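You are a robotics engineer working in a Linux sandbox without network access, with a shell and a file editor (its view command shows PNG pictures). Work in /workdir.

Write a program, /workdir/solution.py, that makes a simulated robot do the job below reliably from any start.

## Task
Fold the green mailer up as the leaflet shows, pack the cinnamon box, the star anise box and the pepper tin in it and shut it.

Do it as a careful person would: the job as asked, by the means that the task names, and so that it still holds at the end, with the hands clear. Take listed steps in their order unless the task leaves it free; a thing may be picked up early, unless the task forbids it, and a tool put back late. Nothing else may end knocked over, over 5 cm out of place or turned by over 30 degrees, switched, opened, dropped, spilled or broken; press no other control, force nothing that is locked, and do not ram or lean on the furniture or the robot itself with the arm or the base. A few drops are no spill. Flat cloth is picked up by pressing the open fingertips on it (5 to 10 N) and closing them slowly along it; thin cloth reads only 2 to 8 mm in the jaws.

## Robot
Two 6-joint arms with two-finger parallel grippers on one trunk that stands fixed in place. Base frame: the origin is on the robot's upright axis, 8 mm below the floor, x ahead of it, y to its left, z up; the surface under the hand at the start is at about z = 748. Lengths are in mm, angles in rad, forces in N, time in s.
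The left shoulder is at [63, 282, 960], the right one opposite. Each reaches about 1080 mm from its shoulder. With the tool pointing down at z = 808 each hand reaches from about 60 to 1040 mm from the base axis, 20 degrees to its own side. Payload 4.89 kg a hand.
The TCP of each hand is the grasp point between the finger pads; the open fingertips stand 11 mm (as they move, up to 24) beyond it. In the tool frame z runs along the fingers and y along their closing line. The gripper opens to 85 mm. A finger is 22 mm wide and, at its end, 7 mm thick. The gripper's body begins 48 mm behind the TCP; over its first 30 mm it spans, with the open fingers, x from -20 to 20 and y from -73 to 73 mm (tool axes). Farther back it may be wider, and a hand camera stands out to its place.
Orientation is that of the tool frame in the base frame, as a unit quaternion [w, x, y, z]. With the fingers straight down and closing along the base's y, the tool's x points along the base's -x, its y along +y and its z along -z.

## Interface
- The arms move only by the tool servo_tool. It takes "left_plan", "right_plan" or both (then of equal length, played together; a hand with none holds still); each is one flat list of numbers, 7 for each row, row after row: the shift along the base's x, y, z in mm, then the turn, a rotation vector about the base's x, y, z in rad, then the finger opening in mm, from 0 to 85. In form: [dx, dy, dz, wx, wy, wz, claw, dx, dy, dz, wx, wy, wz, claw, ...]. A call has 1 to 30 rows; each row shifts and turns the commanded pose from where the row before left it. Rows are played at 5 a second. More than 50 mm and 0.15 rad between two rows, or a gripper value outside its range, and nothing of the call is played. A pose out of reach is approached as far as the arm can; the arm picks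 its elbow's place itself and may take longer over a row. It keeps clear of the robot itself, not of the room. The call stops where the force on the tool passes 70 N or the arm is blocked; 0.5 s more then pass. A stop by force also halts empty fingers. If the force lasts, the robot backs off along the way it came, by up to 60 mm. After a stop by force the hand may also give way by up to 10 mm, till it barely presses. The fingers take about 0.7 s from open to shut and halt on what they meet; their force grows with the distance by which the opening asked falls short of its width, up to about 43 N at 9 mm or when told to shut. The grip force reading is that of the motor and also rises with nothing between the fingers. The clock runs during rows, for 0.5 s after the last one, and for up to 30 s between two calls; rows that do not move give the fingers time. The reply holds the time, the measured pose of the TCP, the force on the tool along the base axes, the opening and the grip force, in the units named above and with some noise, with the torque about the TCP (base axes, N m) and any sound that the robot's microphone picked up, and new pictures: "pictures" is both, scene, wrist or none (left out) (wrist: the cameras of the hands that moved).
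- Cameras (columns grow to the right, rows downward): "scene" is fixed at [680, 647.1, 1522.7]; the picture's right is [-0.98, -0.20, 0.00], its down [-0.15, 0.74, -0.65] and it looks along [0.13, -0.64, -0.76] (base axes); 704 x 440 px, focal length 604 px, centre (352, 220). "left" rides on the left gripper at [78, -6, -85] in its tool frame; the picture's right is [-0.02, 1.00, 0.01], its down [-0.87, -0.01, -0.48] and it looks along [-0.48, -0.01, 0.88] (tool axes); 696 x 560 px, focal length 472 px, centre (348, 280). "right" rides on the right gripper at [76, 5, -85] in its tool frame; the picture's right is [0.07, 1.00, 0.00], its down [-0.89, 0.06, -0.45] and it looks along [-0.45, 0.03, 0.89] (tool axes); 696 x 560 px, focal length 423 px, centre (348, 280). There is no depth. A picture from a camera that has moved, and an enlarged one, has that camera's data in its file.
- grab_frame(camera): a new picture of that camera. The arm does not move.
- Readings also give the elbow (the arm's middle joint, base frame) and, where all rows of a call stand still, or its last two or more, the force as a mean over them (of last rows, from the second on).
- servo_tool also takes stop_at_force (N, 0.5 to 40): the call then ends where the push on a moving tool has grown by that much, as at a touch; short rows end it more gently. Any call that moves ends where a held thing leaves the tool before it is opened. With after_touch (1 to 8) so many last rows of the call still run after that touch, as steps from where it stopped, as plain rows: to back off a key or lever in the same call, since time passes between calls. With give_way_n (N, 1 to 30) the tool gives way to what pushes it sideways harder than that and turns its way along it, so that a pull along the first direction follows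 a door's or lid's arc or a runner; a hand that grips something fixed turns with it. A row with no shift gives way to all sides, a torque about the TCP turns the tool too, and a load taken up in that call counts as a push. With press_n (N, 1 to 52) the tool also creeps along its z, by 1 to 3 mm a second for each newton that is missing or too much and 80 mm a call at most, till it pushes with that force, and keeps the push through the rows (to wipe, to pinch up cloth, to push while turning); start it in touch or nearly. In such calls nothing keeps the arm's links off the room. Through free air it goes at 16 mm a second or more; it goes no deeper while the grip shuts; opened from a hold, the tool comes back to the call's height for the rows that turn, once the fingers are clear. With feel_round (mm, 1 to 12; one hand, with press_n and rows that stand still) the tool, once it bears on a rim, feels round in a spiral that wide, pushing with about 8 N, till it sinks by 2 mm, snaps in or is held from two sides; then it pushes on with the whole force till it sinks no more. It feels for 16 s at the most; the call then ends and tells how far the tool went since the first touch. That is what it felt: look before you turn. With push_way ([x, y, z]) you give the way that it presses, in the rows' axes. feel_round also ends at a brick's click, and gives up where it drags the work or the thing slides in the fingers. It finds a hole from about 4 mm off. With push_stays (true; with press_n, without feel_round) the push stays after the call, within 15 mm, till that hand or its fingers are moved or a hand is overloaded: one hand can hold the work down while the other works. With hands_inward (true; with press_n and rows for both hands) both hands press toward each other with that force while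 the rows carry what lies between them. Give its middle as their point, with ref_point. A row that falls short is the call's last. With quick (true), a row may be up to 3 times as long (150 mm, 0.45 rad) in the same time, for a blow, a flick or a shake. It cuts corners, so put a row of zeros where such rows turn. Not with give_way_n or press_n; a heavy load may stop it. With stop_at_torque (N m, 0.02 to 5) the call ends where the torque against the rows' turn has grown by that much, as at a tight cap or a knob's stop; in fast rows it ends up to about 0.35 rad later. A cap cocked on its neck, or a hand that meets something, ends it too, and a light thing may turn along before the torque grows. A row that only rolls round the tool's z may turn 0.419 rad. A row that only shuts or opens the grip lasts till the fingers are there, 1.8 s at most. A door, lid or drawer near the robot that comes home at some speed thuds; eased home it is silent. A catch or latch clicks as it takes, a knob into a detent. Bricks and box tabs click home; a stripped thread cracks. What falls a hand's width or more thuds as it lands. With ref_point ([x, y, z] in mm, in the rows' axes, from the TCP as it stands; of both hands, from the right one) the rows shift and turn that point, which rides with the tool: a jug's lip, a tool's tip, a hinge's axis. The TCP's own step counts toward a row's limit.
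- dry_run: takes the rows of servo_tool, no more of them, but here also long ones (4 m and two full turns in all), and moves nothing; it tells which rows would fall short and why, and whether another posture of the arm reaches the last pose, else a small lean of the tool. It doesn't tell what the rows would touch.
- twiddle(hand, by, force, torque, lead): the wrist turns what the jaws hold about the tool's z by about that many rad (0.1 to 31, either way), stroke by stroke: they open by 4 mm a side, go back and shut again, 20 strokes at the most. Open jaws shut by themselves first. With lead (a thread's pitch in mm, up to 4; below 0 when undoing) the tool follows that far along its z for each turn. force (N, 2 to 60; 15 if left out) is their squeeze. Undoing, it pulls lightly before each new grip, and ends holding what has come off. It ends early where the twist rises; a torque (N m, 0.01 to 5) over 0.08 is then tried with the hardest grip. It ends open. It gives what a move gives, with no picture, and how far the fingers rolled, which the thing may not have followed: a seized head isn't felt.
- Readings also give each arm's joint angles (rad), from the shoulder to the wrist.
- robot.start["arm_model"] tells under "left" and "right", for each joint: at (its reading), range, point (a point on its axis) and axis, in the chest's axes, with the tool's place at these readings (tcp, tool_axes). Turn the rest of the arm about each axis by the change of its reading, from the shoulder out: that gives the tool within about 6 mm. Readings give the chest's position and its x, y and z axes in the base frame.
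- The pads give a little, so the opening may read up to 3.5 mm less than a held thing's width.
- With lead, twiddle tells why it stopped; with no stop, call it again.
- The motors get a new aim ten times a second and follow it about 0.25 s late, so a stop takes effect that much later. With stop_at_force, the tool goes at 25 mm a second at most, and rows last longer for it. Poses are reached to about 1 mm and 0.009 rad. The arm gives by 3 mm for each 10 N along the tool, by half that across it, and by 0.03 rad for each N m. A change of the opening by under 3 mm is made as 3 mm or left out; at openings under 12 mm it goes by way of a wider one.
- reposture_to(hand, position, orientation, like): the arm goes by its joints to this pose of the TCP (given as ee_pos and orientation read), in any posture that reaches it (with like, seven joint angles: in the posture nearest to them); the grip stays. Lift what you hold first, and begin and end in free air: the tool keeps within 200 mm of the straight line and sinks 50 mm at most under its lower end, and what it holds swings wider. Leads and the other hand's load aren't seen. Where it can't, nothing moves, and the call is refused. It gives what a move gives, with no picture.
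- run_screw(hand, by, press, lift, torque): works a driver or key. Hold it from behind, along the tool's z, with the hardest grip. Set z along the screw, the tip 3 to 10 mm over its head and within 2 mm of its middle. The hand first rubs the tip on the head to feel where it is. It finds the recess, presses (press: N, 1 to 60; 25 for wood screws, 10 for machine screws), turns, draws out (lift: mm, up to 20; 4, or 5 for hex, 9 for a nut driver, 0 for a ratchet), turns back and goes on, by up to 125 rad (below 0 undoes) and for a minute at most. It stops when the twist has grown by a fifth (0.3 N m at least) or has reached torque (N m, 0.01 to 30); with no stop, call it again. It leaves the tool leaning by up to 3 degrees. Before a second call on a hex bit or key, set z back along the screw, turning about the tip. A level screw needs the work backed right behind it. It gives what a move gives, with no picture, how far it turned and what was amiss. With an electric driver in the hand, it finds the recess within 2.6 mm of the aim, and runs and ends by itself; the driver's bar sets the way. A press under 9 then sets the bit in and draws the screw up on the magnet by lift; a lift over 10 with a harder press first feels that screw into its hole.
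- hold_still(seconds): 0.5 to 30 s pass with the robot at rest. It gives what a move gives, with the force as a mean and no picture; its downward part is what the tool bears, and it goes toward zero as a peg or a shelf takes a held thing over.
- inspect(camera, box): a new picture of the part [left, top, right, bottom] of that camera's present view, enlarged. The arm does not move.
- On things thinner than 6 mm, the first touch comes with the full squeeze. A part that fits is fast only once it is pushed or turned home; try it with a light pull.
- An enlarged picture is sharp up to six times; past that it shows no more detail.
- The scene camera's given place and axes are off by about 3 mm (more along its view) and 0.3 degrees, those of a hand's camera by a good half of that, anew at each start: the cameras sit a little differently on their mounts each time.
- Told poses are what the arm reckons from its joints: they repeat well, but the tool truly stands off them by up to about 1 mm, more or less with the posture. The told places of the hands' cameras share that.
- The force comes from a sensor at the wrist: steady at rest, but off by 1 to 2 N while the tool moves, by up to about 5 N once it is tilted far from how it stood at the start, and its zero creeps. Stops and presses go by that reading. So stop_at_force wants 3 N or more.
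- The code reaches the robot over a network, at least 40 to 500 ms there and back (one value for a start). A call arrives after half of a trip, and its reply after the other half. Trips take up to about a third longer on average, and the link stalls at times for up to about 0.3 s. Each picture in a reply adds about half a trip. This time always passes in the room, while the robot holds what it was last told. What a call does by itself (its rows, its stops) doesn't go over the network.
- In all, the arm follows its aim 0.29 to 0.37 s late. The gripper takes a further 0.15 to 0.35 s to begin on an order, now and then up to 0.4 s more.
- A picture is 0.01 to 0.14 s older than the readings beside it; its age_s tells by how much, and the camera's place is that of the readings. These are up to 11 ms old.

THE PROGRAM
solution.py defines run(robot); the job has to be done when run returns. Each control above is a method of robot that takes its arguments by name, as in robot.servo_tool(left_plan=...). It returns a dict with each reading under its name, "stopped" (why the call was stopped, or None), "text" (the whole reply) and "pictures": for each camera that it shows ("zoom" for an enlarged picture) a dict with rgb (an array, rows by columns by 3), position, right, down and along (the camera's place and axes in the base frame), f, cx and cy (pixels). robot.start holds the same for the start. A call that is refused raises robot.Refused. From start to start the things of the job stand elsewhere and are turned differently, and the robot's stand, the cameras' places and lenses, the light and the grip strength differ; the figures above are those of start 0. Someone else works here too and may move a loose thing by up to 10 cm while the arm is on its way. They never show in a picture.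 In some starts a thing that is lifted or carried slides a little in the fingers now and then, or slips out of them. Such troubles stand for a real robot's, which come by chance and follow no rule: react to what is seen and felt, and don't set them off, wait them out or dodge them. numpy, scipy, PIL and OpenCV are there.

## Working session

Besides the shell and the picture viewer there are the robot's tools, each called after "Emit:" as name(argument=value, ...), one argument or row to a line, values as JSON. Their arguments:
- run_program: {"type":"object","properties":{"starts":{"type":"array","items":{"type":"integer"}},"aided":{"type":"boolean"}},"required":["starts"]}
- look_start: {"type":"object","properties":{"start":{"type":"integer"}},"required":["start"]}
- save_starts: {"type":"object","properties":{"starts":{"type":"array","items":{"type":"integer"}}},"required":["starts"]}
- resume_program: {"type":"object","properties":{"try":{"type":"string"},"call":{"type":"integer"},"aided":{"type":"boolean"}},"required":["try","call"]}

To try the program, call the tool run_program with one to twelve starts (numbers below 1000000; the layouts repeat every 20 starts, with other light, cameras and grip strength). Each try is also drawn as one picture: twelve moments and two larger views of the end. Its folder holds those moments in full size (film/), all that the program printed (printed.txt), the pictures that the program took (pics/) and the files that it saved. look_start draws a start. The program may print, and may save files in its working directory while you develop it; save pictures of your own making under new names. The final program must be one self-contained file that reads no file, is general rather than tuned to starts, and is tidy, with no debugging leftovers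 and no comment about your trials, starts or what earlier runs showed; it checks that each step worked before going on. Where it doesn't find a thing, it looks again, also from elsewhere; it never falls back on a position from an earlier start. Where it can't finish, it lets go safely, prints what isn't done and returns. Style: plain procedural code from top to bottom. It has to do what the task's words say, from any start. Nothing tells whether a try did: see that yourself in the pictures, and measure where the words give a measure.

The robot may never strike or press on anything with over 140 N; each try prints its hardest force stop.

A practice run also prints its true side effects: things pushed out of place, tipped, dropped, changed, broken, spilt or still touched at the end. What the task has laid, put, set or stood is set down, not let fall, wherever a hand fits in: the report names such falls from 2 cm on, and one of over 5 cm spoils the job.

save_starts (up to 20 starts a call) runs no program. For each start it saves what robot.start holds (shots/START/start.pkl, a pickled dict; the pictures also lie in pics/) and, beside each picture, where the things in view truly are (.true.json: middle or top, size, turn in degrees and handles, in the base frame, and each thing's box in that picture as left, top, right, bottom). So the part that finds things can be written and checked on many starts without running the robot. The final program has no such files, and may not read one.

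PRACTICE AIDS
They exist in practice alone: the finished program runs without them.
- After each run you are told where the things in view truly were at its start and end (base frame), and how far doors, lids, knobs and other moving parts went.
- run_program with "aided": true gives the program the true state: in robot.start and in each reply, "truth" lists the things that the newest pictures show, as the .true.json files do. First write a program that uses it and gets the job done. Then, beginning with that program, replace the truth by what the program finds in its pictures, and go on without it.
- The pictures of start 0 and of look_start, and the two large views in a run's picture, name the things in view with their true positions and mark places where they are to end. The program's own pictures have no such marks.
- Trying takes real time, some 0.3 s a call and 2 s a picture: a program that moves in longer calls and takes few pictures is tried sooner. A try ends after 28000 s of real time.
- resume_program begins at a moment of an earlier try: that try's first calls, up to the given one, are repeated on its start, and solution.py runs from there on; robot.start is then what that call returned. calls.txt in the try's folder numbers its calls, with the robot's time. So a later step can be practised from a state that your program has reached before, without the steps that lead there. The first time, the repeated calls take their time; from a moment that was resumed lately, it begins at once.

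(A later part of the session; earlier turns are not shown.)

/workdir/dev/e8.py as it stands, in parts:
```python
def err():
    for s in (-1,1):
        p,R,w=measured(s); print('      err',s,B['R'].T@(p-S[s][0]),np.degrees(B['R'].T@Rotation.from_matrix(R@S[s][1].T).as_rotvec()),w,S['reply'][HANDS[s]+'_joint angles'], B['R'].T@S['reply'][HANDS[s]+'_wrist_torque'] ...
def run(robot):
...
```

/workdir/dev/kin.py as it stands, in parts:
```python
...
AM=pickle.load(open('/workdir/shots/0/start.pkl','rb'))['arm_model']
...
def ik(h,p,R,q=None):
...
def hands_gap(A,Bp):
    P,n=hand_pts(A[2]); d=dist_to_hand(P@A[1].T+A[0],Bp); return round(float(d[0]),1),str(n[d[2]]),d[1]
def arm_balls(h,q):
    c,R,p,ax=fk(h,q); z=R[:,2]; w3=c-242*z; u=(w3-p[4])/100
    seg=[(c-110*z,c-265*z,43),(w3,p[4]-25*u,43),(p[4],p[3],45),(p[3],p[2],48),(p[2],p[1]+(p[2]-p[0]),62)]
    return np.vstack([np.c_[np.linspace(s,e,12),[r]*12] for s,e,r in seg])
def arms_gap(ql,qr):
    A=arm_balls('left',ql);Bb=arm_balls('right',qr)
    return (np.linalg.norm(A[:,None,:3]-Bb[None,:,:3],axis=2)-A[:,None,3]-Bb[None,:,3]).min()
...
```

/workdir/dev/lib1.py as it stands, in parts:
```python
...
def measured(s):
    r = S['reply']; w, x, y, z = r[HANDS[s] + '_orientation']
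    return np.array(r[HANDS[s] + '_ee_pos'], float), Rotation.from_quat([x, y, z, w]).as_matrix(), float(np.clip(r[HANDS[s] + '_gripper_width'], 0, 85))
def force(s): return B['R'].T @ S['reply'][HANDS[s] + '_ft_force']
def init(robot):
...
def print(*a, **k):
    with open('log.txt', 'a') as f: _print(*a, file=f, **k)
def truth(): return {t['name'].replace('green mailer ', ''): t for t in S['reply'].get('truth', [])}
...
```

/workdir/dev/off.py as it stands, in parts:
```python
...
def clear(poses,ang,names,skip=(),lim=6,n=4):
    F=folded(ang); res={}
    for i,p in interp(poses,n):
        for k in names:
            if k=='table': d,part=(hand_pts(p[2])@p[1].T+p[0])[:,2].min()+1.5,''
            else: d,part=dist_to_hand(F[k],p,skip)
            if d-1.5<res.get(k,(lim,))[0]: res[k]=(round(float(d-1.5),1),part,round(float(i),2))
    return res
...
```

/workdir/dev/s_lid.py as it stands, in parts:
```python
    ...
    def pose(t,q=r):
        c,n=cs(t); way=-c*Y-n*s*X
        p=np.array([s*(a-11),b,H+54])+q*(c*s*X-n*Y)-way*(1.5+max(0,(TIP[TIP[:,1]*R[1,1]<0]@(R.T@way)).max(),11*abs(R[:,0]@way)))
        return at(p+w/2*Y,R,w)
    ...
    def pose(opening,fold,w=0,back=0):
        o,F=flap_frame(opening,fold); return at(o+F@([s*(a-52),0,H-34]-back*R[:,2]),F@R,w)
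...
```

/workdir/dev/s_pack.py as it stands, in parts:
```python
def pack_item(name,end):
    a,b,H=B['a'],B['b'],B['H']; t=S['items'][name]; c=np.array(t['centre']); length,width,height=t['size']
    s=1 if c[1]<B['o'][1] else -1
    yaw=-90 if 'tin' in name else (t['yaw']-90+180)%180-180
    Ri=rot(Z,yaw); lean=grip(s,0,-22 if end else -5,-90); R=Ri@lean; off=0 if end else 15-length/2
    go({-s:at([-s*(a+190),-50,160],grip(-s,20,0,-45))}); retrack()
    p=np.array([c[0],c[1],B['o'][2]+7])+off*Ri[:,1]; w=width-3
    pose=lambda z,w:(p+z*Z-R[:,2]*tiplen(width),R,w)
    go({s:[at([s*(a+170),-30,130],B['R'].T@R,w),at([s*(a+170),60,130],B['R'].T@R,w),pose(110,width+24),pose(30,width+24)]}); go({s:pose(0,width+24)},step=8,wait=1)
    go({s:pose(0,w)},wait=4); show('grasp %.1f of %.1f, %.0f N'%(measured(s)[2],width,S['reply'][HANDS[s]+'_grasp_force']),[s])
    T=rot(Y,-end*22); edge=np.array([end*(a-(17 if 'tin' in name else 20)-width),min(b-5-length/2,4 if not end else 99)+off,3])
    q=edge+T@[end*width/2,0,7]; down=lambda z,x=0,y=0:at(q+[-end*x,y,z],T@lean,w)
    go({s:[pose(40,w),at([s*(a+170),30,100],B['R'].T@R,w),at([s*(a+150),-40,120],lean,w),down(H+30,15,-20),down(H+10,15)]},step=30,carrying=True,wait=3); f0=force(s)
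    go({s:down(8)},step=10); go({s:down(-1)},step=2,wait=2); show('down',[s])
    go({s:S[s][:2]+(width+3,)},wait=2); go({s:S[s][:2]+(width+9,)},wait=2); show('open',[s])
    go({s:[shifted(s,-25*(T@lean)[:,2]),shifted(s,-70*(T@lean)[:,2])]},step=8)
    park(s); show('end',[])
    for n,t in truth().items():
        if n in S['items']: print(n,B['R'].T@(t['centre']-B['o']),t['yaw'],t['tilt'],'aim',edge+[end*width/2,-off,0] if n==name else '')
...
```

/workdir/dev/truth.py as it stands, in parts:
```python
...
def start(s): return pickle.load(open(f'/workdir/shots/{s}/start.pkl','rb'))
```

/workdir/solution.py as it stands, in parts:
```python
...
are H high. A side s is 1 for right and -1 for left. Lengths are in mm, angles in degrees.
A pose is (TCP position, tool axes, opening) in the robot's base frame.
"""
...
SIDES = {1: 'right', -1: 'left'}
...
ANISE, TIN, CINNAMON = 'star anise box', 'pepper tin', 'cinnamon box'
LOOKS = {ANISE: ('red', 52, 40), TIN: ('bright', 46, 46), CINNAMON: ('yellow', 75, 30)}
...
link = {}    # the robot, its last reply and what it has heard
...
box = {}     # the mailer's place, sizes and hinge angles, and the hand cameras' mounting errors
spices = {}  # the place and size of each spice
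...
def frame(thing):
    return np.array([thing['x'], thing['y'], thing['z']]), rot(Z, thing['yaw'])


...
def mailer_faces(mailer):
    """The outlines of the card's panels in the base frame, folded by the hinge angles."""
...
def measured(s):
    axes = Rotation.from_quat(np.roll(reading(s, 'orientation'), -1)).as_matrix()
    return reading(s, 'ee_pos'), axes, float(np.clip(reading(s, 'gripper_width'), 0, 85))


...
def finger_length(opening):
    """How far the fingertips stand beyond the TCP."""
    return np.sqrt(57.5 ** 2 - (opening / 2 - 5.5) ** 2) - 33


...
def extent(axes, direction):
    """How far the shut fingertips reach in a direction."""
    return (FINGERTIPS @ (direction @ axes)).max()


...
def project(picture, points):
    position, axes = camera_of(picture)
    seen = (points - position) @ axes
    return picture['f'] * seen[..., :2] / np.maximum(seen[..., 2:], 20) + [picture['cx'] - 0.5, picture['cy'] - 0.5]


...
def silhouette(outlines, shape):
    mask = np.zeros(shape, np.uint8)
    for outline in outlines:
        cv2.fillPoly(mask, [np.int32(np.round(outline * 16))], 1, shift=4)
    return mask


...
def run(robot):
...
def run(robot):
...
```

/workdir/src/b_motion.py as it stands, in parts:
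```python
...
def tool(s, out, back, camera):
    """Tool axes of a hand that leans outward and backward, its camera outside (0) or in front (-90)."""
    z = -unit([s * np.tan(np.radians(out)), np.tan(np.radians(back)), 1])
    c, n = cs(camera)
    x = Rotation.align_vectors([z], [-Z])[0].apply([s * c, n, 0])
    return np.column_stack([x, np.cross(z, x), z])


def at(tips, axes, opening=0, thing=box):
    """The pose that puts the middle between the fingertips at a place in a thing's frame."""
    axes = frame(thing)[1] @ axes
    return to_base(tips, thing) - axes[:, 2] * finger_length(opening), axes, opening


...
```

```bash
    move({1: [under_wing(1, angle) for angle in range(40, 116, 15)] + over([125, 138, 150, 160])}, step=12, wait=2)
    call('hold_still', seconds=15 + 5 * attempt)
    move({1: over([145, 130, 115]) + [under_wing(1, 100), under_wing(1, 85), under_wing(1, 80, 50)]}, step=20)
    box.update({'back wall': 92, 'left back ear': -25, 'right back ear': -25})
    look('back wall', 'left back ear', 'right back ear')
    return box['back wall'] > 78


def stand_front_wall(attempt):
    a, b, H = sizes()

    def before(angle, radius=H - 14):
        return behind(np.array([25, -b, 1.5]), -Y, Z, angle, radius, tool(1, 20, -15, -90))

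    hold_left_side()
    move({1: [before(50, H + 60), before(25, H + 20)]})
    move({1: [before(35, H - 4)] + [before(angle) for angle in range(45, 151, 15)]}, step=7, wait=2)
    call('hold_still', seconds=15 + 5 * attempt)
    move({1: [before(angle) for angle in range(150, 74, -15)] + [before(70, H + 30)]}, step=12)
    box.update({'front wall': 85, 'left front ear': -15, 'right front ear': -15})
    look('front wall', 'left front ear', 'right front ear')
    return box['front wall'] > 72


def hold_front_wall(s):
    """Pinches the front wall upright and presses the mailer on the table by it."""
    a, b, H = sizes()
    axes, x = tool(s, 42, 0, 0), s * (a - 56)
    move({s: [at([x, -b - 3, H + 30], axes, 50), at([x, -b - 3, H - 15], axes, 50)]}, step=30, wait=1)
    move({s: at([x, -b, H - 15], axes)}, wait=4)
    move({s: shifted(s, -9 * Z)}, step=2, wait=1)
    box['front wall'] = 90


def let_go(s):
    move({s: shifted(s, 8 * Z)}, step=4)
    move({s: opened(s, 30)}, wait=3)
    move({s: [shifted(s, 30 * Z), shifted(s, [0, -30, 35])]}, step=20)


def fold_ear(attempt, s, end):
    """Sweeps an ear of the back wall (end 1) or the front wall (end -1) round, flat against its wall."""
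    a, b, H = sizes()

    def sweep(angle, radius=b - 20, height=0):
        if end > 0:
            axes = tool(s, np.interp(angle, [80, 140], [60, 15]), np.interp(angle, [30, 90], [0, -27]), -90)
            height += np.interp(angle, [80, 140], [16, 7])
        else:
            axes = tool(s, 15, np.interp(angle, [100, 150], [0, 8]), -90)
            height += 15
        hinge = np.array([s * (a - 3.6), end * b, height + extent(axes, -Z)])
        return behind(hinge, s * X, -end * Y, angle, radius, axes)

    move({s: [sweep(10 * end, b + 45, 60), sweep(-15, b + 40, 10), sweep(-50, b + 25), sweep(-52)]})
    move({s: [sweep(angle) for angle in (*range(-30, 151, 20), 165, 179 + 5 * end)]}, step=8, wait=5 + 10 * attempt)
    move({s: [sweep(angle) for angle in (150, 125, 100, 75)] + [sweep(70, height=H + 10)]}, step=15)


def fold_ears(attempt, s):
    ears = {1: f'{SIDES[s]} back ear', -1: f'{SIDES[s]} front ear'}
    hold_front_wall(-s)
    for end, ear in ears.items():
        if box[ear] < 65:
            fold_ear(attempt, s, end)
            box[ear] = 90
    let_go(-s)
    look(*ears.values())
    return min(box[ear] for ear in ears.values()) >= 65


def prise_side(attempt, s):
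    a, b, H = sizes()
    finger = tool(s, 0, 0, 0)
    hold_front_wall(-s)
    move({s: at([s * (a + 2 * H + 22), -25, H + 10], finger)})
    prise(s, np.array([s * (a + H + 7.3), -25, 1.5]), s * X, H - 2.1, finger, 22 + 2 * attempt, 58)
    let_go(-s)
    box.update({f'{SIDES[s]} wall top': 15, f'{SIDES[s]} inner wall': 15})
    look(f'{SIDES[s]} inner wall')
    return sum(box[f'{SIDES[s]} {part}'] for part in ('outer wall', 'wall top', 'inner wall')) > 14


def roll_side(attempt, s):
    """Stands a side wall up, rolls its inner wall over the ears and squeezes it till its tab clicks home."""
    a, b, H = sizes()
    out, upright = s * X, tool(s, 0, -16, -90)

    def toward(angle):
        return cs(angle)[0] * out + cs(angle)[1] * Z

    def inner(wall, angle, radius, opening=0, lean=0):
        """A finger behind the inner wall, which points at an angle while the outer wall stands at another."""
        axes, way = tool(s, lean, -16, -90), toward(angle + 90)
        inward = -axes[:, 1] * np.sign(axes[:, 1] @ out)
        tips = a * out + 1.5 * Z + H * toward(wall) + 7.3 * toward(min(0.4 * wall + 0.6 * angle, 180))
        tips += radius * toward(angle) - inward * opening / 2
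        tips -= way * (1.5 + max(0, 6.5 * inward @ way, (12.5 * inward - 7 * axes[:, 2]) @ way))
        tips[2] = max(tips[2], 2 + extent(axes, -Z))
        return at(tips, axes, opening)

    def outer(angle, radius):
        return behind(a * out + 1.5 * Z, out, Z, angle, radius, tool(s, np.clip(90 - angle, 0, 40), -16, -90))

    def at_rim(x, z, opening=0):
        return at([s * (a + x), 0, H + z], upright, opening)

    hold_front_wall(-s)
    move({s: [at([s * (a + 80), 0, 110], tool(s, 50, 0, -90)), under_wing(s, 58, 45), under_wing(s, 58)]})
    move({s: [under_wing(s, angle) for angle in (70, 82, 92)]}, step=12, wait=3)
    move({s: [under_wing(s, 80), under_wing(s, 78, 45)]}, step=12)
    move({s: [at([s * (a + 2 * H + 25), 0, z], tool(s, 40, -16, -90)) for z in (100, 30)] + [inner(0, 10, H + 18, 0, 40)]})
    move({s: [inner(0, 25, H - 10, 0, 40), inner(2, 42, 28, 0, 40), inner(15, 57, 28, 0, 40), inner(30, 72, 28, 0, 35)]},
         step=6)
    move({s: [inner(wall, wall + 42, 28, 0, 35) for wall in (45, 60, 75, 85, 70, 55, 40)]}, step=9, wait=1)
    move({s: [outer(35, H + 35), outer(25, H + 15)] + [outer(angle, H) for angle in (30, 45, 60, 75)]
          + [outer(90, H + 8)]}, step=8, wait=1)
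    move({s: [at_rim(2.5, 15), at_rim(-6.5, 9), at_rim(-8.5, 2.5), at_rim(-7.5, -6)]}, step=4, wait=5)
    move({s: [at_rim(-7, 5), at_rim(10, 16), at_rim(48, 18), inner(40, 105, 24, 60)]}, step=12, wait=2)
    move({s: [inner(*place, 60) for place in ((48, 125, 24), (70, 152, 26), (90, 175, 30), (90, 200, 34))]},
         step=7, wait=1)
    move({s: [inner(90, angle, 34, 34 * cs(angle - 180)[0] + 10.3 + play)
              for angle, play in ((205, 10), (210, 3), (220, 1), (230, 1))]}, step=4)
    clicks = link['clicks']
    move({s: [inner(90, 240, 35, 28.5), at_rim(-11.5, -38, 26), at_rim(-10.5, -44, 24)]}, step=5)
    for opening in (19, 14, 9, 3):
        move({s: at_rim(1.5 - max(opening, 10.3) / 2, -44, opening)}, wait=5)
    call('hold_still', seconds=1)
    move({s: opened(s, 35)}, wait=4)
    rise([s], H + 25)
    let_go(-s)
    parts = [f'{SIDES[s]} {part}' for part in ('outer wall', 'wall top', 'inner wall', 'front ear', 'back ear')]
    box.update(dict.fromkeys(parts + ['back wall'], 90))
    look(parts[0], parts[2])
    return box[parts[0]] > 80


def fold_wing(attempt, s):
    """Sweeps a wing round with one finger, then squeezes it against the lid."""
    a, b, H = sizes()
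    axes, wing = tool(s, 65, 0, 0), f'{SIDES[s]} lid wing'
    front_finger = FINGERTIPS[FINGERTIPS[:, 1] * axes[1, 1] < 0]

    def sweep(angle, radius=H - 22):
        c, n = cs(angle)
        way = -c * Y - n * s * X
        tips = np.array([s * (a - 11), b + (H - 4) / 2, H + 54]) + radius * (c * s * X - n * Y)
        return at(tips - way * (1.5 + max((front_finger @ (way @ axes)).max(), 11 * abs(axes[:, 0] @ way))), axes, H - 4)

    def squeeze(x, y, opening):
        return at([s * (a - x), b - y, H + 54], axes, opening)

    hold_middle(-s)
    move({s: [sweep(0, H + 23), sweep(-25, H + 23), sweep(-30)]})
    move({s: [sweep(angle) for angle in (-10, 15, 40, 65, 90, 110)] + [squeeze(36, 12, 36)]}, step=7)
    move({s: [squeeze(40, 5, 18), squeeze(40, 2, 0)]}, step=3, wait=2 + 5 * attempt)
    move({s: [squeeze(36, 12, 36), sweep(100), sweep(60), sweep(30, H + 23)]}, step=9)
    let_go(-s)
    box[wing] = 95
    look(wing)
    return box[wing] > 85


def hold_middle(s):
    a, b, H = sizes()
    axes = tool(s, 20, 0, 0)
    move({s: [at([0, -b - 30, H + 25], axes, 30), at([0, -b, H + 15], axes, 30), at([0, -b, H - 25], axes, 30)]},
         step=30, wait=1)
    move({s: at([0, -b, H - 25], axes)}, wait=4)
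    move({s: shifted(s, -6 * Z)}, step=2, wait=1)


def flap_frame(opening, fold):
    """The tuck flap's hinge and axes (Z along it, Y outward) with the lid open and the flap folded so far."""
    a, b, H = sizes()
    c, n = cs(opening)
    return np.array([0, b - (2 * b - 3.5) * c, H + 1.5 + (2 * b - 3.5) * n]), rot(X, 90 - opening + fold)


def fold_flap(attempt):
    """Pinches the tuck flap and folds it while the lid leans back, which keeps the wrist off the table."""
    a, b, H = sizes()
    pinch = tool(1, 45, 0, 0)

    def holding_flap(opening, fold, jaws=0, away=0):
        hinge, axes = flap_frame(opening, fold)
        return at(hinge + axes @ ([a - 52, 0, H - 34] - away * pinch[:, 2]), axes @ pinch, jaws)

    hold_front_wall(-1)
    move({1: [at([a + 90, 0, H + 2 * b + 60], pinch, 50), holding_flap(90, 0, 50, 70), holding_flap(90, 0, 50)]},
         step=25, wait=1)
    move({1: holding_flap(90, 0)}, wait=4)
    move({1: [holding_flap(90 + 0.4 * fold, fold) for fold in range(20, 101, 20)]}, step=8, wait=3)
    call('hold_still', seconds=8)
    move({1: [holding_flap(110, 65), holding_flap(85, 55)]}, step=10, wait=1)
    move({1: holding_flap(85, 55, 40)}, wait=3)
    move({1: holding_flap(85, 55, 40, 60)}, step=15)
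    let_go(-1)
    box['tuck flap'] = 55
    look('tuck flap', 'lid')
    return box['tuck flap'] > 35


def shut_lid(attempt):
    """One hand backs the mailer; the other straddles lid and flap, tucks the flap in and presses the lid home."""
    a, b, H = sizes()
    upright, backing = tool(1, 0, 0, 0), tool(-1, 35, 25, -45)

    def on_flap(opening, fold, radius):
        hinge, axes = flap_frame(opening, fold)
        return hinge + axes @ [0, 1.5, radius]

    def leading(opening, fold, radius=30):
        return at(on_flap(opening, fold, radius) + 29 * Y, upright, 58)

    def straddling(opening, fold, radius):
        front, rear = on_flap(opening, fold, radius), on_flap(opening, 0, -36)
        _, run, climb = rear - front
        return at((front + rear) / 2, tool(1, 0, -np.degrees(np.arctan2(climb, run)), 0), np.hypot(run, climb))

    y = b + 1.5 + extent(backing, -Y)
    move({1: [at([a + 40, 40, 2 * H + 2 * b + 25], upright, 58), leading(90, 10, 50), leading(92, 40)],
          -1: at([-a - 90, y + 25, H], backing)})
    move({1: [leading(92, 60, 28), leading(80, 75), leading(68, 82), leading(50, 85)]}, step=6)
    move({-1: [at([5, y + 25, H - 15], backing), at([5, y - 1, H - 15], backing)]}, step=20)
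    for place in ((42, 98, H - 26), (36, 112, H - 24), (30, 114, H - 24), (23, 109, H - 29)):
        move({1: straddling(*place)}, step=5, wait=2)
    for opening in (19, 12, 6, 0, -4):
        move({1: at(on_flap(opening, 0, -36) - 21 * Y, upright, 42)}, step=4, wait=3)
    call('hold_still', seconds=3)
    move({1: shifted(1, 60 * Z), -1: shifted(-1, 25 * Y)}, step=8)
    move({1: shifted(1, [80, 0, 40]), -1: shifted(-1, [-60, 0, 100])})
    box.update({'lid': 90, 'tuck flap': 90})
    look('lid', 'tuck flap')
    return True


EOF
cat > src/g_run.py <<'EOF'
# ---------------------------------------------------------------- the job

def prepare(attempt):
    """Finds everything, clears the spices out of the way and lays the blank square to the robot."""
    pictures = survey()
    look()
    for name in LOOKS:
        if not find_spice(name, pictures):
            seek(name)
    known = np.vstack([face for thing in (box, *spices.values()) for face in thing['faces'](thing)])
    site = choose_site(known)
    for name in sorted(LOOKS, key=lambda name: -abs(spices[name]['y'])):
        put_aside(name, site, known, pictures)
    look()
    slide_to(site)
    return True


def make_room(attempt):
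    slide_to({**box, 'x': box['x'] + outward(box), 'y': np.clip(box['y'], -30, 30), 'yaw': -90})
    return True


def pack_spice(attempt, name):
    pack(name)
    return True


STEPS = [('lay out the blank', prepare),
         ('lift the front wall', prise_front_wall),
         ('crease the back wall', crease_back_wall),
         ('raise the lid', raise_lid),
         ('make room for the hands', make_room),
         ('stand the back wall up', stand_back_wall),
         ('stand the front wall up', stand_front_wall),
         ('fold the right ears in', fold_ears, 1),
         ('fold the left ears in', fold_ears, -1),
         ('lift the left side', prise_side, -1),
         ('roll and lock the left side', roll_side, -1),
         ('lift the right side', prise_side, 1),
         ('roll and lock the right side', roll_side, 1),
         (f'pack the {ANISE}', pack_spice, ANISE),
         (f'pack the {TIN}', pack_spice, TIN),
         (f'pack the {CINNAMON}', pack_spice, CINNAMON),
         ('look', lambda attempt: look() or True),
         ('fold the right wing', fold_wing, 1),
         ('fold the tuck flap', fold_flap),
         ('fold the left wing', fold_wing, -1),
         ('shut the lid', shut_lid)]


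def run(robot):
    link.update(robot=robot, reply=robot.start, clicks=0)
    aim.update({s: measured(s) for s in SIDES})
    for number, (title, step, *arguments) in enumerate(STEPS):
        if not any(step(attempt, *arguments) for attempt in range(1)):
            print('Not done:', ', '.join(entry[0] for entry in STEPS[number:]))
            return
EOF
cat > dev/hook.py <<'EOF'


# ======== development add-on
import pickle as _pk, sys as _sys, traceback as _tb
np.set_printoptions(precision=1, suppress=True, linewidth=200)
def _log(*a):
    with open('log.txt', 'a') as f: print(*a, file=f)
_T = {}; _seen = {}; _n = [0]; _ab = lambda n: ''.join(w[0] for w in n.split()); _f = lambda v: ' '.join('%.0f' % x for x in v)
def _note(r):
    _T.update({t['name'].replace('green mailer ', ''): t for t in r.get('truth', [])})
_call = call
def call(control, **k):
    r = _call(control, **k); _note(r); _n[0] += 1
    fr = _sys._getframe(1)
    while fr.f_code.co_name in ('move', 'rise', 'carry'): fr = fr.f_back
    now = {_ab(n): t['now'] for n, t in sorted(_T.items()) if 'now' in t}
    ch = {a: v for a, v in now.items() if abs(v - _seen.get(a, 0)) > 1.5}; _seen.update(ch); m = _T.get('green mailer')
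    o = '. %d %s:%d t=%.0f ' % (_n[0], fr.f_code.co_name, fr.f_lineno - fr.f_code.co_firstlineno, r['time'])
    o += ' '.join('%s[%s] w%.1f F[%s]' % (SIDES[s][0].upper(), _f(fingertips(s)), measured(s)[2], _f(force(s))) for s in SIDES if f'{SIDES[s]}_plan' in k or np.linalg.norm(force(s)) > 8)
    o += ' ' + ' '.join('%s=%.0f' % kv for kv in ch.items())
    if m: o += ' box %s %.0f%s' % (_f(from_base(np.array(m['centre']), box)[:2]), wrap(m['yaw'] - box['yaw']), ' tilt %d' % m['tilt'] if m['tilt'] else '')
    _log(o)
    odd = [l[:170] for l in r['text'].split('\n') if not re.match('time|left_|right_|chest|left joints|right joints|stop|hardest', l)]
    if odd: _log('  !', _n[0], fr.f_code.co_name, odd)
    if r['stopped']: _log('. !' if 'stop_at_force' in k or 'left the tool' in r['stopped'] else '  !', _n[0], fr.f_code.co_name, r['stopped'][:110])
    return r
def snapshots(sides):
    out = []
    for s in sides:
        r = link['robot'].grab_frame(camera=SIDES[s]); _note(r); _n[0] += 1; out += pictures_of(r)
        _pk.dump(dict(box=_plain(box), spices={n: _plain(v) for n, v in spices.items()}, T=_T, pose=measured(s), by=_sys._getframe(1).f_code.co_name), open('snap%03d.pkl' % _n[0], 'wb'))
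    return out
_plain = lambda d: {k: v if isinstance(v, str) else float(v) for k, v in d.items() if k != 'faces'}
def _errs():
    m = _T.get('green mailer')
    if not m: return 'at %s ' % _f([box['x'], box['y'], box['yaw']])
    return 'err %s %.0f ' % (_f(from_base(np.array(m['centre']), box)[:2]), wrap(m['yaw'] - box['yaw'])) + ' '.join('%s %.0f/%.0f' % (_ab(n), box[n], _T[n]['now']) for n in HINGES if n in _T and abs(box[n] - _T[n]['now']) > 12)
def _wrap(title, step):
    def inner(attempt, *a):
        open('states.txt', 'a').write(repr((title, attempt, _n[0], _plain(box), {n: _plain(v) for n, v in spices.items()}, {s: float(aim[s][2]) for s in SIDES})) + '\n')
        n0 = _n[0]; before = dict(_seen); b0 = dict(box); ok = None
        try: ok = step(attempt, *a)
        except Exception as e:
            _log('  EXC', repr(e)[:160], [(f.name, f.lineno) for f in _tb.extract_tb(e.__traceback__)][1:]); raise
        finally:
            ch = ' '.join('%s=%.0f' % (k, v) for k, v in _seen.items() if abs(v - before.get(k, 0)) > 3) if _T else ' '.join('%s~%.0f' % (_ab(k), box[k]) for k in HINGES if abs(box[k] - b0.get(k, 0)) > 6)
            _log('%s%s @%d t=%.0f' % (step.__name__, ''.join(' %s' % x for x in a), n0, link['reply']['time']), '' if ok else 'FAILED', ch, '|', _errs())
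            if step.__name__ == 'prepare' and _T:
                m = _T['green mailer']; Hs = [np.linalg.norm(np.subtract(_T[n]['pivot'], m['centre'])) for n in ('left wall top', 'right wall top') if n in _T]
                _log('  at', _f([box['x'], box['y'], box['yaw']]), 'abH', np.array(sizes()), 'true', np.array([*np.array(m['size'][:2]) / 2, np.mean(Hs) - m['size'][0] / 2]), 'dz %.1f' % (box['z'] - m['foot_top_z'][0]))
            if step.__name__ == 'pack_spice' and a[0] in _T:
                m = _T['green mailer']; t = _T[a[0]]; _log('  lies', _f((np.subtract(t['centre'], m['centre'])) @ rot(Z, m['yaw'])), 'yaw %.0f' % wrap(t['yaw'] - m['yaw'] - 90, 180), 'tilt', t['tilt'], 'aim', _f(berth(a[0])), 'w %.1f/%.0f' % (spices[a[0]]['width'], t['size'][1]))
        return ok
    return inner
_run = run
def run(robot):
    _note(robot.start)
    if _RESUME:
        title, _, _n[0], b, sp, w = _RESUME; box.update(b, faces=mailer_faces)
        spices.update({n: dict(v, faces=tin_faces if n == TIN else carton_faces) for n, v in sp.items()})
        del STEPS[:[e[0] for e in STEPS].index(title)]
    if _LAST: del STEPS[[_LAST in e[0] for e in STEPS].index(True) + 1:]
    STEPS[:] = [(t, _wrap(t, f), *a) for t, f, *a in STEPS]
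    _run(robot)
EOF
cat > dev/build.py <<'EOF'
"""build.py [final] | [last=<title part>] [from=<run number>:<title part>]"""
import sys,glob
A=dict(a.split('=') if '=' in a else (a,1) for a in sys.argv[1:])
src=''.join(open(f).read() for f in sorted(glob.glob('/workdir/src/*.py')))
if 'final' not in A:
    res=None
    if 'from' in A:
        n,t=A['from'].split(':'); d=glob.glob('/workdir/runs/%03d_*'%int(n))[0]
        res=[e for e in map(eval,open(d+'/states.txt')) if t in e[0]][int(A.get('try',0))]; print('resume',d.split('/')[-1],'call',res[2])
    src+=open('/workdir/dev/hook.py').read()+'_RESUME = %r\n_LAST = %r\n'%(res,A.get('last'))
open('/workdir/solution.py','w').write(src); compile(src,'s','exec')
EOF
cat > dev/last.sh <<'EOF'
cd /workdir; for d in $(ls -d runs/*|tail -${1:-1}); do echo "== $d"; grep -v '^\. ' $d/log.txt; done
EOF
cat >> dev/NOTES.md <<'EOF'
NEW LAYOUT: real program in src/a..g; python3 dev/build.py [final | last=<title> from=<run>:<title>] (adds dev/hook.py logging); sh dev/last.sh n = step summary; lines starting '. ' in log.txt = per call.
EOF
python3 dev/build.py; wc solution.py; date
```

```text
 1209  7862 56525 solution.py
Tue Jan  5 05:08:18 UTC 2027
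```

```bash
cd /workdir && cat > dev/smoke.py <<'EOF'
"""Runs the program on a physics-free stand-in: catches Python errors, IK trouble, low arms and hand collisions."""
import sys,glob; sys.path.insert(0,'/workdir/dev')
exec(compile(''.join(open(f).read() for f in sorted(glob.glob('/workdir/src/*.py'))),'/workdir/solution.py','exec'))
import kin; from truth import truth,start
class Robot:
    class Refused(Exception): pass
    def __init__(s,n):
        s.start=start(n); T=truth(n); m=T['green mailer']; s.z=m['foot_top_z'][0]; link['reply']=s.start; s.pose={h:measured(h) for h in SIDES}; s.t=0; s.calls=0; s.pics=0
        s.box=dict(x=m['centre'][0],y=m['centre'][1],z=s.z,yaw=m['yaw'],a=m['size'][0]/2,b=m['size'][1]/2,H=57); s.follow=False; s.held={}
        s.items={k:dict(x=T[k]['centre'][0],y=T[k]['centre'][1],z=s.z,yaw=T[k]['yaw'],length=T[k]['size'][0],width=T[k]['size'][1],height=18) for k in LOOKS}
        s.q={h:np.array(s.start[SIDES[h]+'_joint angles'])[kin.IDX] for h in SIDES}; s.worst={}
    def reply(s,stopped=None):
        r=dict(text='heard: click',stopped=stopped,time=s.t,pictures={})
        for h,n in SIDES.items():
            p,R,w=s.pose[h]; low=(p+R[:,2]*finger_length(w))[2]-extent(R,-Z)
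            f=[0,0,3*max(0,s.z+3-low)]
            r.update({n+'_ee_pos':p,n+'_orientation':np.roll(Rotation.from_matrix(R).as_quat(),1),n+'_gripper_width':s.items[s.held[h][0]]['width'] if h in s.held else max(w,2.9),n+'_ft_force':f,n+'_mean force':f,n+'_grasp_force':15*(h in s.held)})
        return r
    def hold_still(s,seconds): s.t+=seconds; return s.reply()
    def note(s,k,v,lim):
        fr=sys._getframe(2)
        while fr.f_code.co_name in ('move','call','carry'): fr=fr.f_back
        key=(k,fr.f_back.f_code.co_name+'>'+fr.f_code.co_name)
        if v<lim and v<s.worst.get(key,(1e9,))[0]: s.worst[key]=(round(v),fr.f_lineno-fr.f_code.co_firstlineno)
    def servo_tool(s,stop_at_force=None,**k):
        plans={h:np.reshape(k[n+'_plan'],(-1,7)) for h,n in SIDES.items() if n+'_plan' in k}; s.calls+=1; s.t+=.8
        for i in range(len(next(iter(plans.values())))):
            s.t+=.2
            for h,P in plans.items():
                r=P[i]; assert np.linalg.norm(r[:3])<=50 and np.linalg.norm(r[3:6])<=.15 and 0<=r[6]<=85 and len(P)<=30,r
                p,R,w=s.pose[h]=(s.pose[h][0]+r[:3],Rotation.from_rotvec(r[3:6]).as_matrix()@s.pose[h][1],r[6]); tip=p+R[:,2]*finger_length(w); yaw=np.degrees(np.arctan2(R[1,1],R[0,1]))
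                if h in s.held:
                    n,off,dy=s.held[h]; it=s.items[n]; it['x'],it['y'],it['z']=p+R@off; it['yaw']=yaw+dy
                    if w>it['width']: del s.held[h]; it['z']=s.z
                else:
                    for n,it in s.items.items():
                        if np.linalg.norm(tip-frame(it)[0])<32 and 15<w<it['width']: s.held[h]=(n,(frame(it)[0]-p)@R,it['yaw']-yaw)
                if r[:6].any() and (i%2 or i==len(P)-1):
                    s.q[h],ok=kin.ik(SIDES[h],p,R,s.q[h]); s.note('ik',ok,1); A=kin.arm_balls(SIDES[h],s.q[h]); s.note('low',(A[:,2]-A[:,3]).min()-s.z,30)
                    g=kin.arms_gap(s.q[-1],s.q[1]); s.note('arms',g,20)
                    if g<150: s.note('hands',kin.hands_gap(s.pose[1],s.pose[-1])[0],12)
                if stop_at_force and (s.items[s.held[h][0]]['z']<s.z if h in s.held else tip[2]-extent(R,-Z)<s.z+3 and w<1): return s.reply('touch')
        if sys._getframe(3).f_code.co_name in ('slide_to','prise'): s.follow=True
        return s.reply()
    def grab_frame(s,camera):
        h=1 if camera=='right' else -1; p0=s.start['pictures'][camera]; keep=link['reply']; link['reply']=s.start; c0,R0,_=measured(h); link['reply']=keep; p,R,w=s.pose[h]; Q=R@R0.T; s.pics+=1
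        pic=dict(p0,position=p+Q@(p0['position']-c0),**{k:Q@p0[k] for k in ('right','down','along')}); c=dict(pic,camera='x',axes=np.column_stack([pic[k] for k in ('right','down','along')]))
        im=np.full((560,696,3),130,np.uint8)
        im[silhouette([project(c,f) for f in mailer_faces(box if s.follow else s.box)],(560,696))>0]=(55,95,60)
        for n,it in s.items.items(): im[silhouette([project(c,f) for f in (tin_faces if n==TIN else carton_faces)(it)],(560,696))>0]={TIN:(200,200,200),ANISE:(160,50,45),CINNAMON:(190,145,40)}[n]
        pic['rgb']=im; return dict(s.reply(),pictures={camera:pic})
for n in sys.argv[1:]:
    box.clear(); spices.clear(); r=Robot(n); run(r)
    print(n,'t=%.0f calls=%d pics=%d end %.0f %.0f'%(r.t,r.calls,r.pics,box['x'],box['y']),*['%s %s:%d=%d;'%(*k,v[1],v[0]) for k,v in r.worst.items()])
EOF
export OMP_NUM_THREADS=1; (timeout 500 python3 dev/smoke.py 9 5 > /tmp/a.txt 2>&1 & timeout 500 python3 dev/smoke.py 1 10 > /tmp/b.txt 2>&1; wait); tail -n 12 /tmp/a.txt /tmp/b.txt
```

```text
==> /tmp/a.txt <==
9 t=798 calls=306 pics=65 end 583 13 hands prise_front_wall>prise:17=6;
5 t=816 calls=314 pics=68 end 431 27 ik pick>go_over:3=0; ik put_aside>pick:16=0; ik seek>go_over:3=0; ik prepare>put_aside:10=0; hands prise_front_wall>prise:17=4; ik stand_by>go_over:3=0; ik pack>pick:16=0; arms pack>pick:16=8; ik pack_spice>pack:16=0; ik pack>look:6=0; arms pack>look:6=17; ik <lambda>>look:6=0; ik fold_wing>hold_middle:3=0; ik fold_wing>let_go:1=0; ik look>rise:1=0; ik fold_wing>look:6=0; ik fold_flap>hold_front_wall:4=0; ik fold_flap>let_go:1=0; ik fold_flap>look:6=0; arms fold_wing>hold_middle:3=-5; ik <genexpr>>fold_wing:16=0; arms <genexpr>>fold_wing:16=19; ik <genexpr>>shut_lid:18=0; ik shut_lid>look:6=0;

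==> /tmp/b.txt <==
1 t=887 calls=341 pics=75 end 553 -19 hands prise_front_wall>prise:17=7;
10 t=844 calls=324 pics=71 end 727 19 hands prise_front_wall>prise:17=2; hands <genexpr>>shut_lid:21=10;
```

```bash
cd /workdir && python3 - <<'EOF'
import sys,glob; sys.path.insert(0,'/workdir/dev')
exec(''.join(open(f).read() for f in sorted(glob.glob('/workdir/src/*.py'))))
import kin
np.set_printoptions(precision=0,suppress=True,linewidth=200)
m=kin.AM['left']; print(np.degrees(m['range']).T); print(np.array(m['point']).T)
box.update(x=0,y=0,z=740,yaw=-90)
for x in (280,320,360,400,440,480):
    o=[]
    for back in (20,0,-22):
        p,R,_=at([-300,x,9],tool(-1,0,back,-90),40); q,ok=kin.ik('left',p,R); w=p-242*R[:,2]; o.append('%s %d d=%.0f'%(np.degrees(q)[:4],ok,np.hypot(w[0]-63,w[1]-282)))
    print(x,*o,sep=' | ')
EOF
```

```text
[[-170.  -95.    0.    2.  -66. -170. -175.]
 [ 170.  112.    0.  164.  273.  170.  175.]]
[[ 60.  63.  63. 157. 545. 547. 648.]
 [420. 282. 282. 415. 423. 296. 299.]
 [  0.   0.   0. 414. 354. 354. 254.]]
280 | [ -3.   5. 149. 134.] 1 d=308 | [ -4.  -2. 163. 161.] 1 d=218 | [ -7. 112. 164. 273.] 0 d=119
320 | [ -2.   9. 143. 132.] 1 d=348 | [ -3.   3. 158. 161.] 1 d=258 | [ -5.  35. 164. 230.] 0 d=159
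360 | [ -2.  13. 137. 131.] 1 d=388 | [ -3.   8. 152. 160.] 1 d=298 | [ -4.  27. 164. 216.] 0 d=199
400 | [ -2.  17. 131. 128.] 1 d=428 | [ -2.  12. 146. 158.] 1 d=337 | [ -3.  24. 161. 207.] 1 d=239
440 | [ -2.  21. 125. 126.] 1 d=468 | [ -2.  15. 140. 155.] 1 d=377 | [ -3.  24. 155. 200.] 1 d=278
480 | [ -2.  25. 118. 123.] 1 d=508 | [ -2.  19. 134. 153.] 1 d=417 | [ -3.  25. 149. 195.] 1 d=318
```

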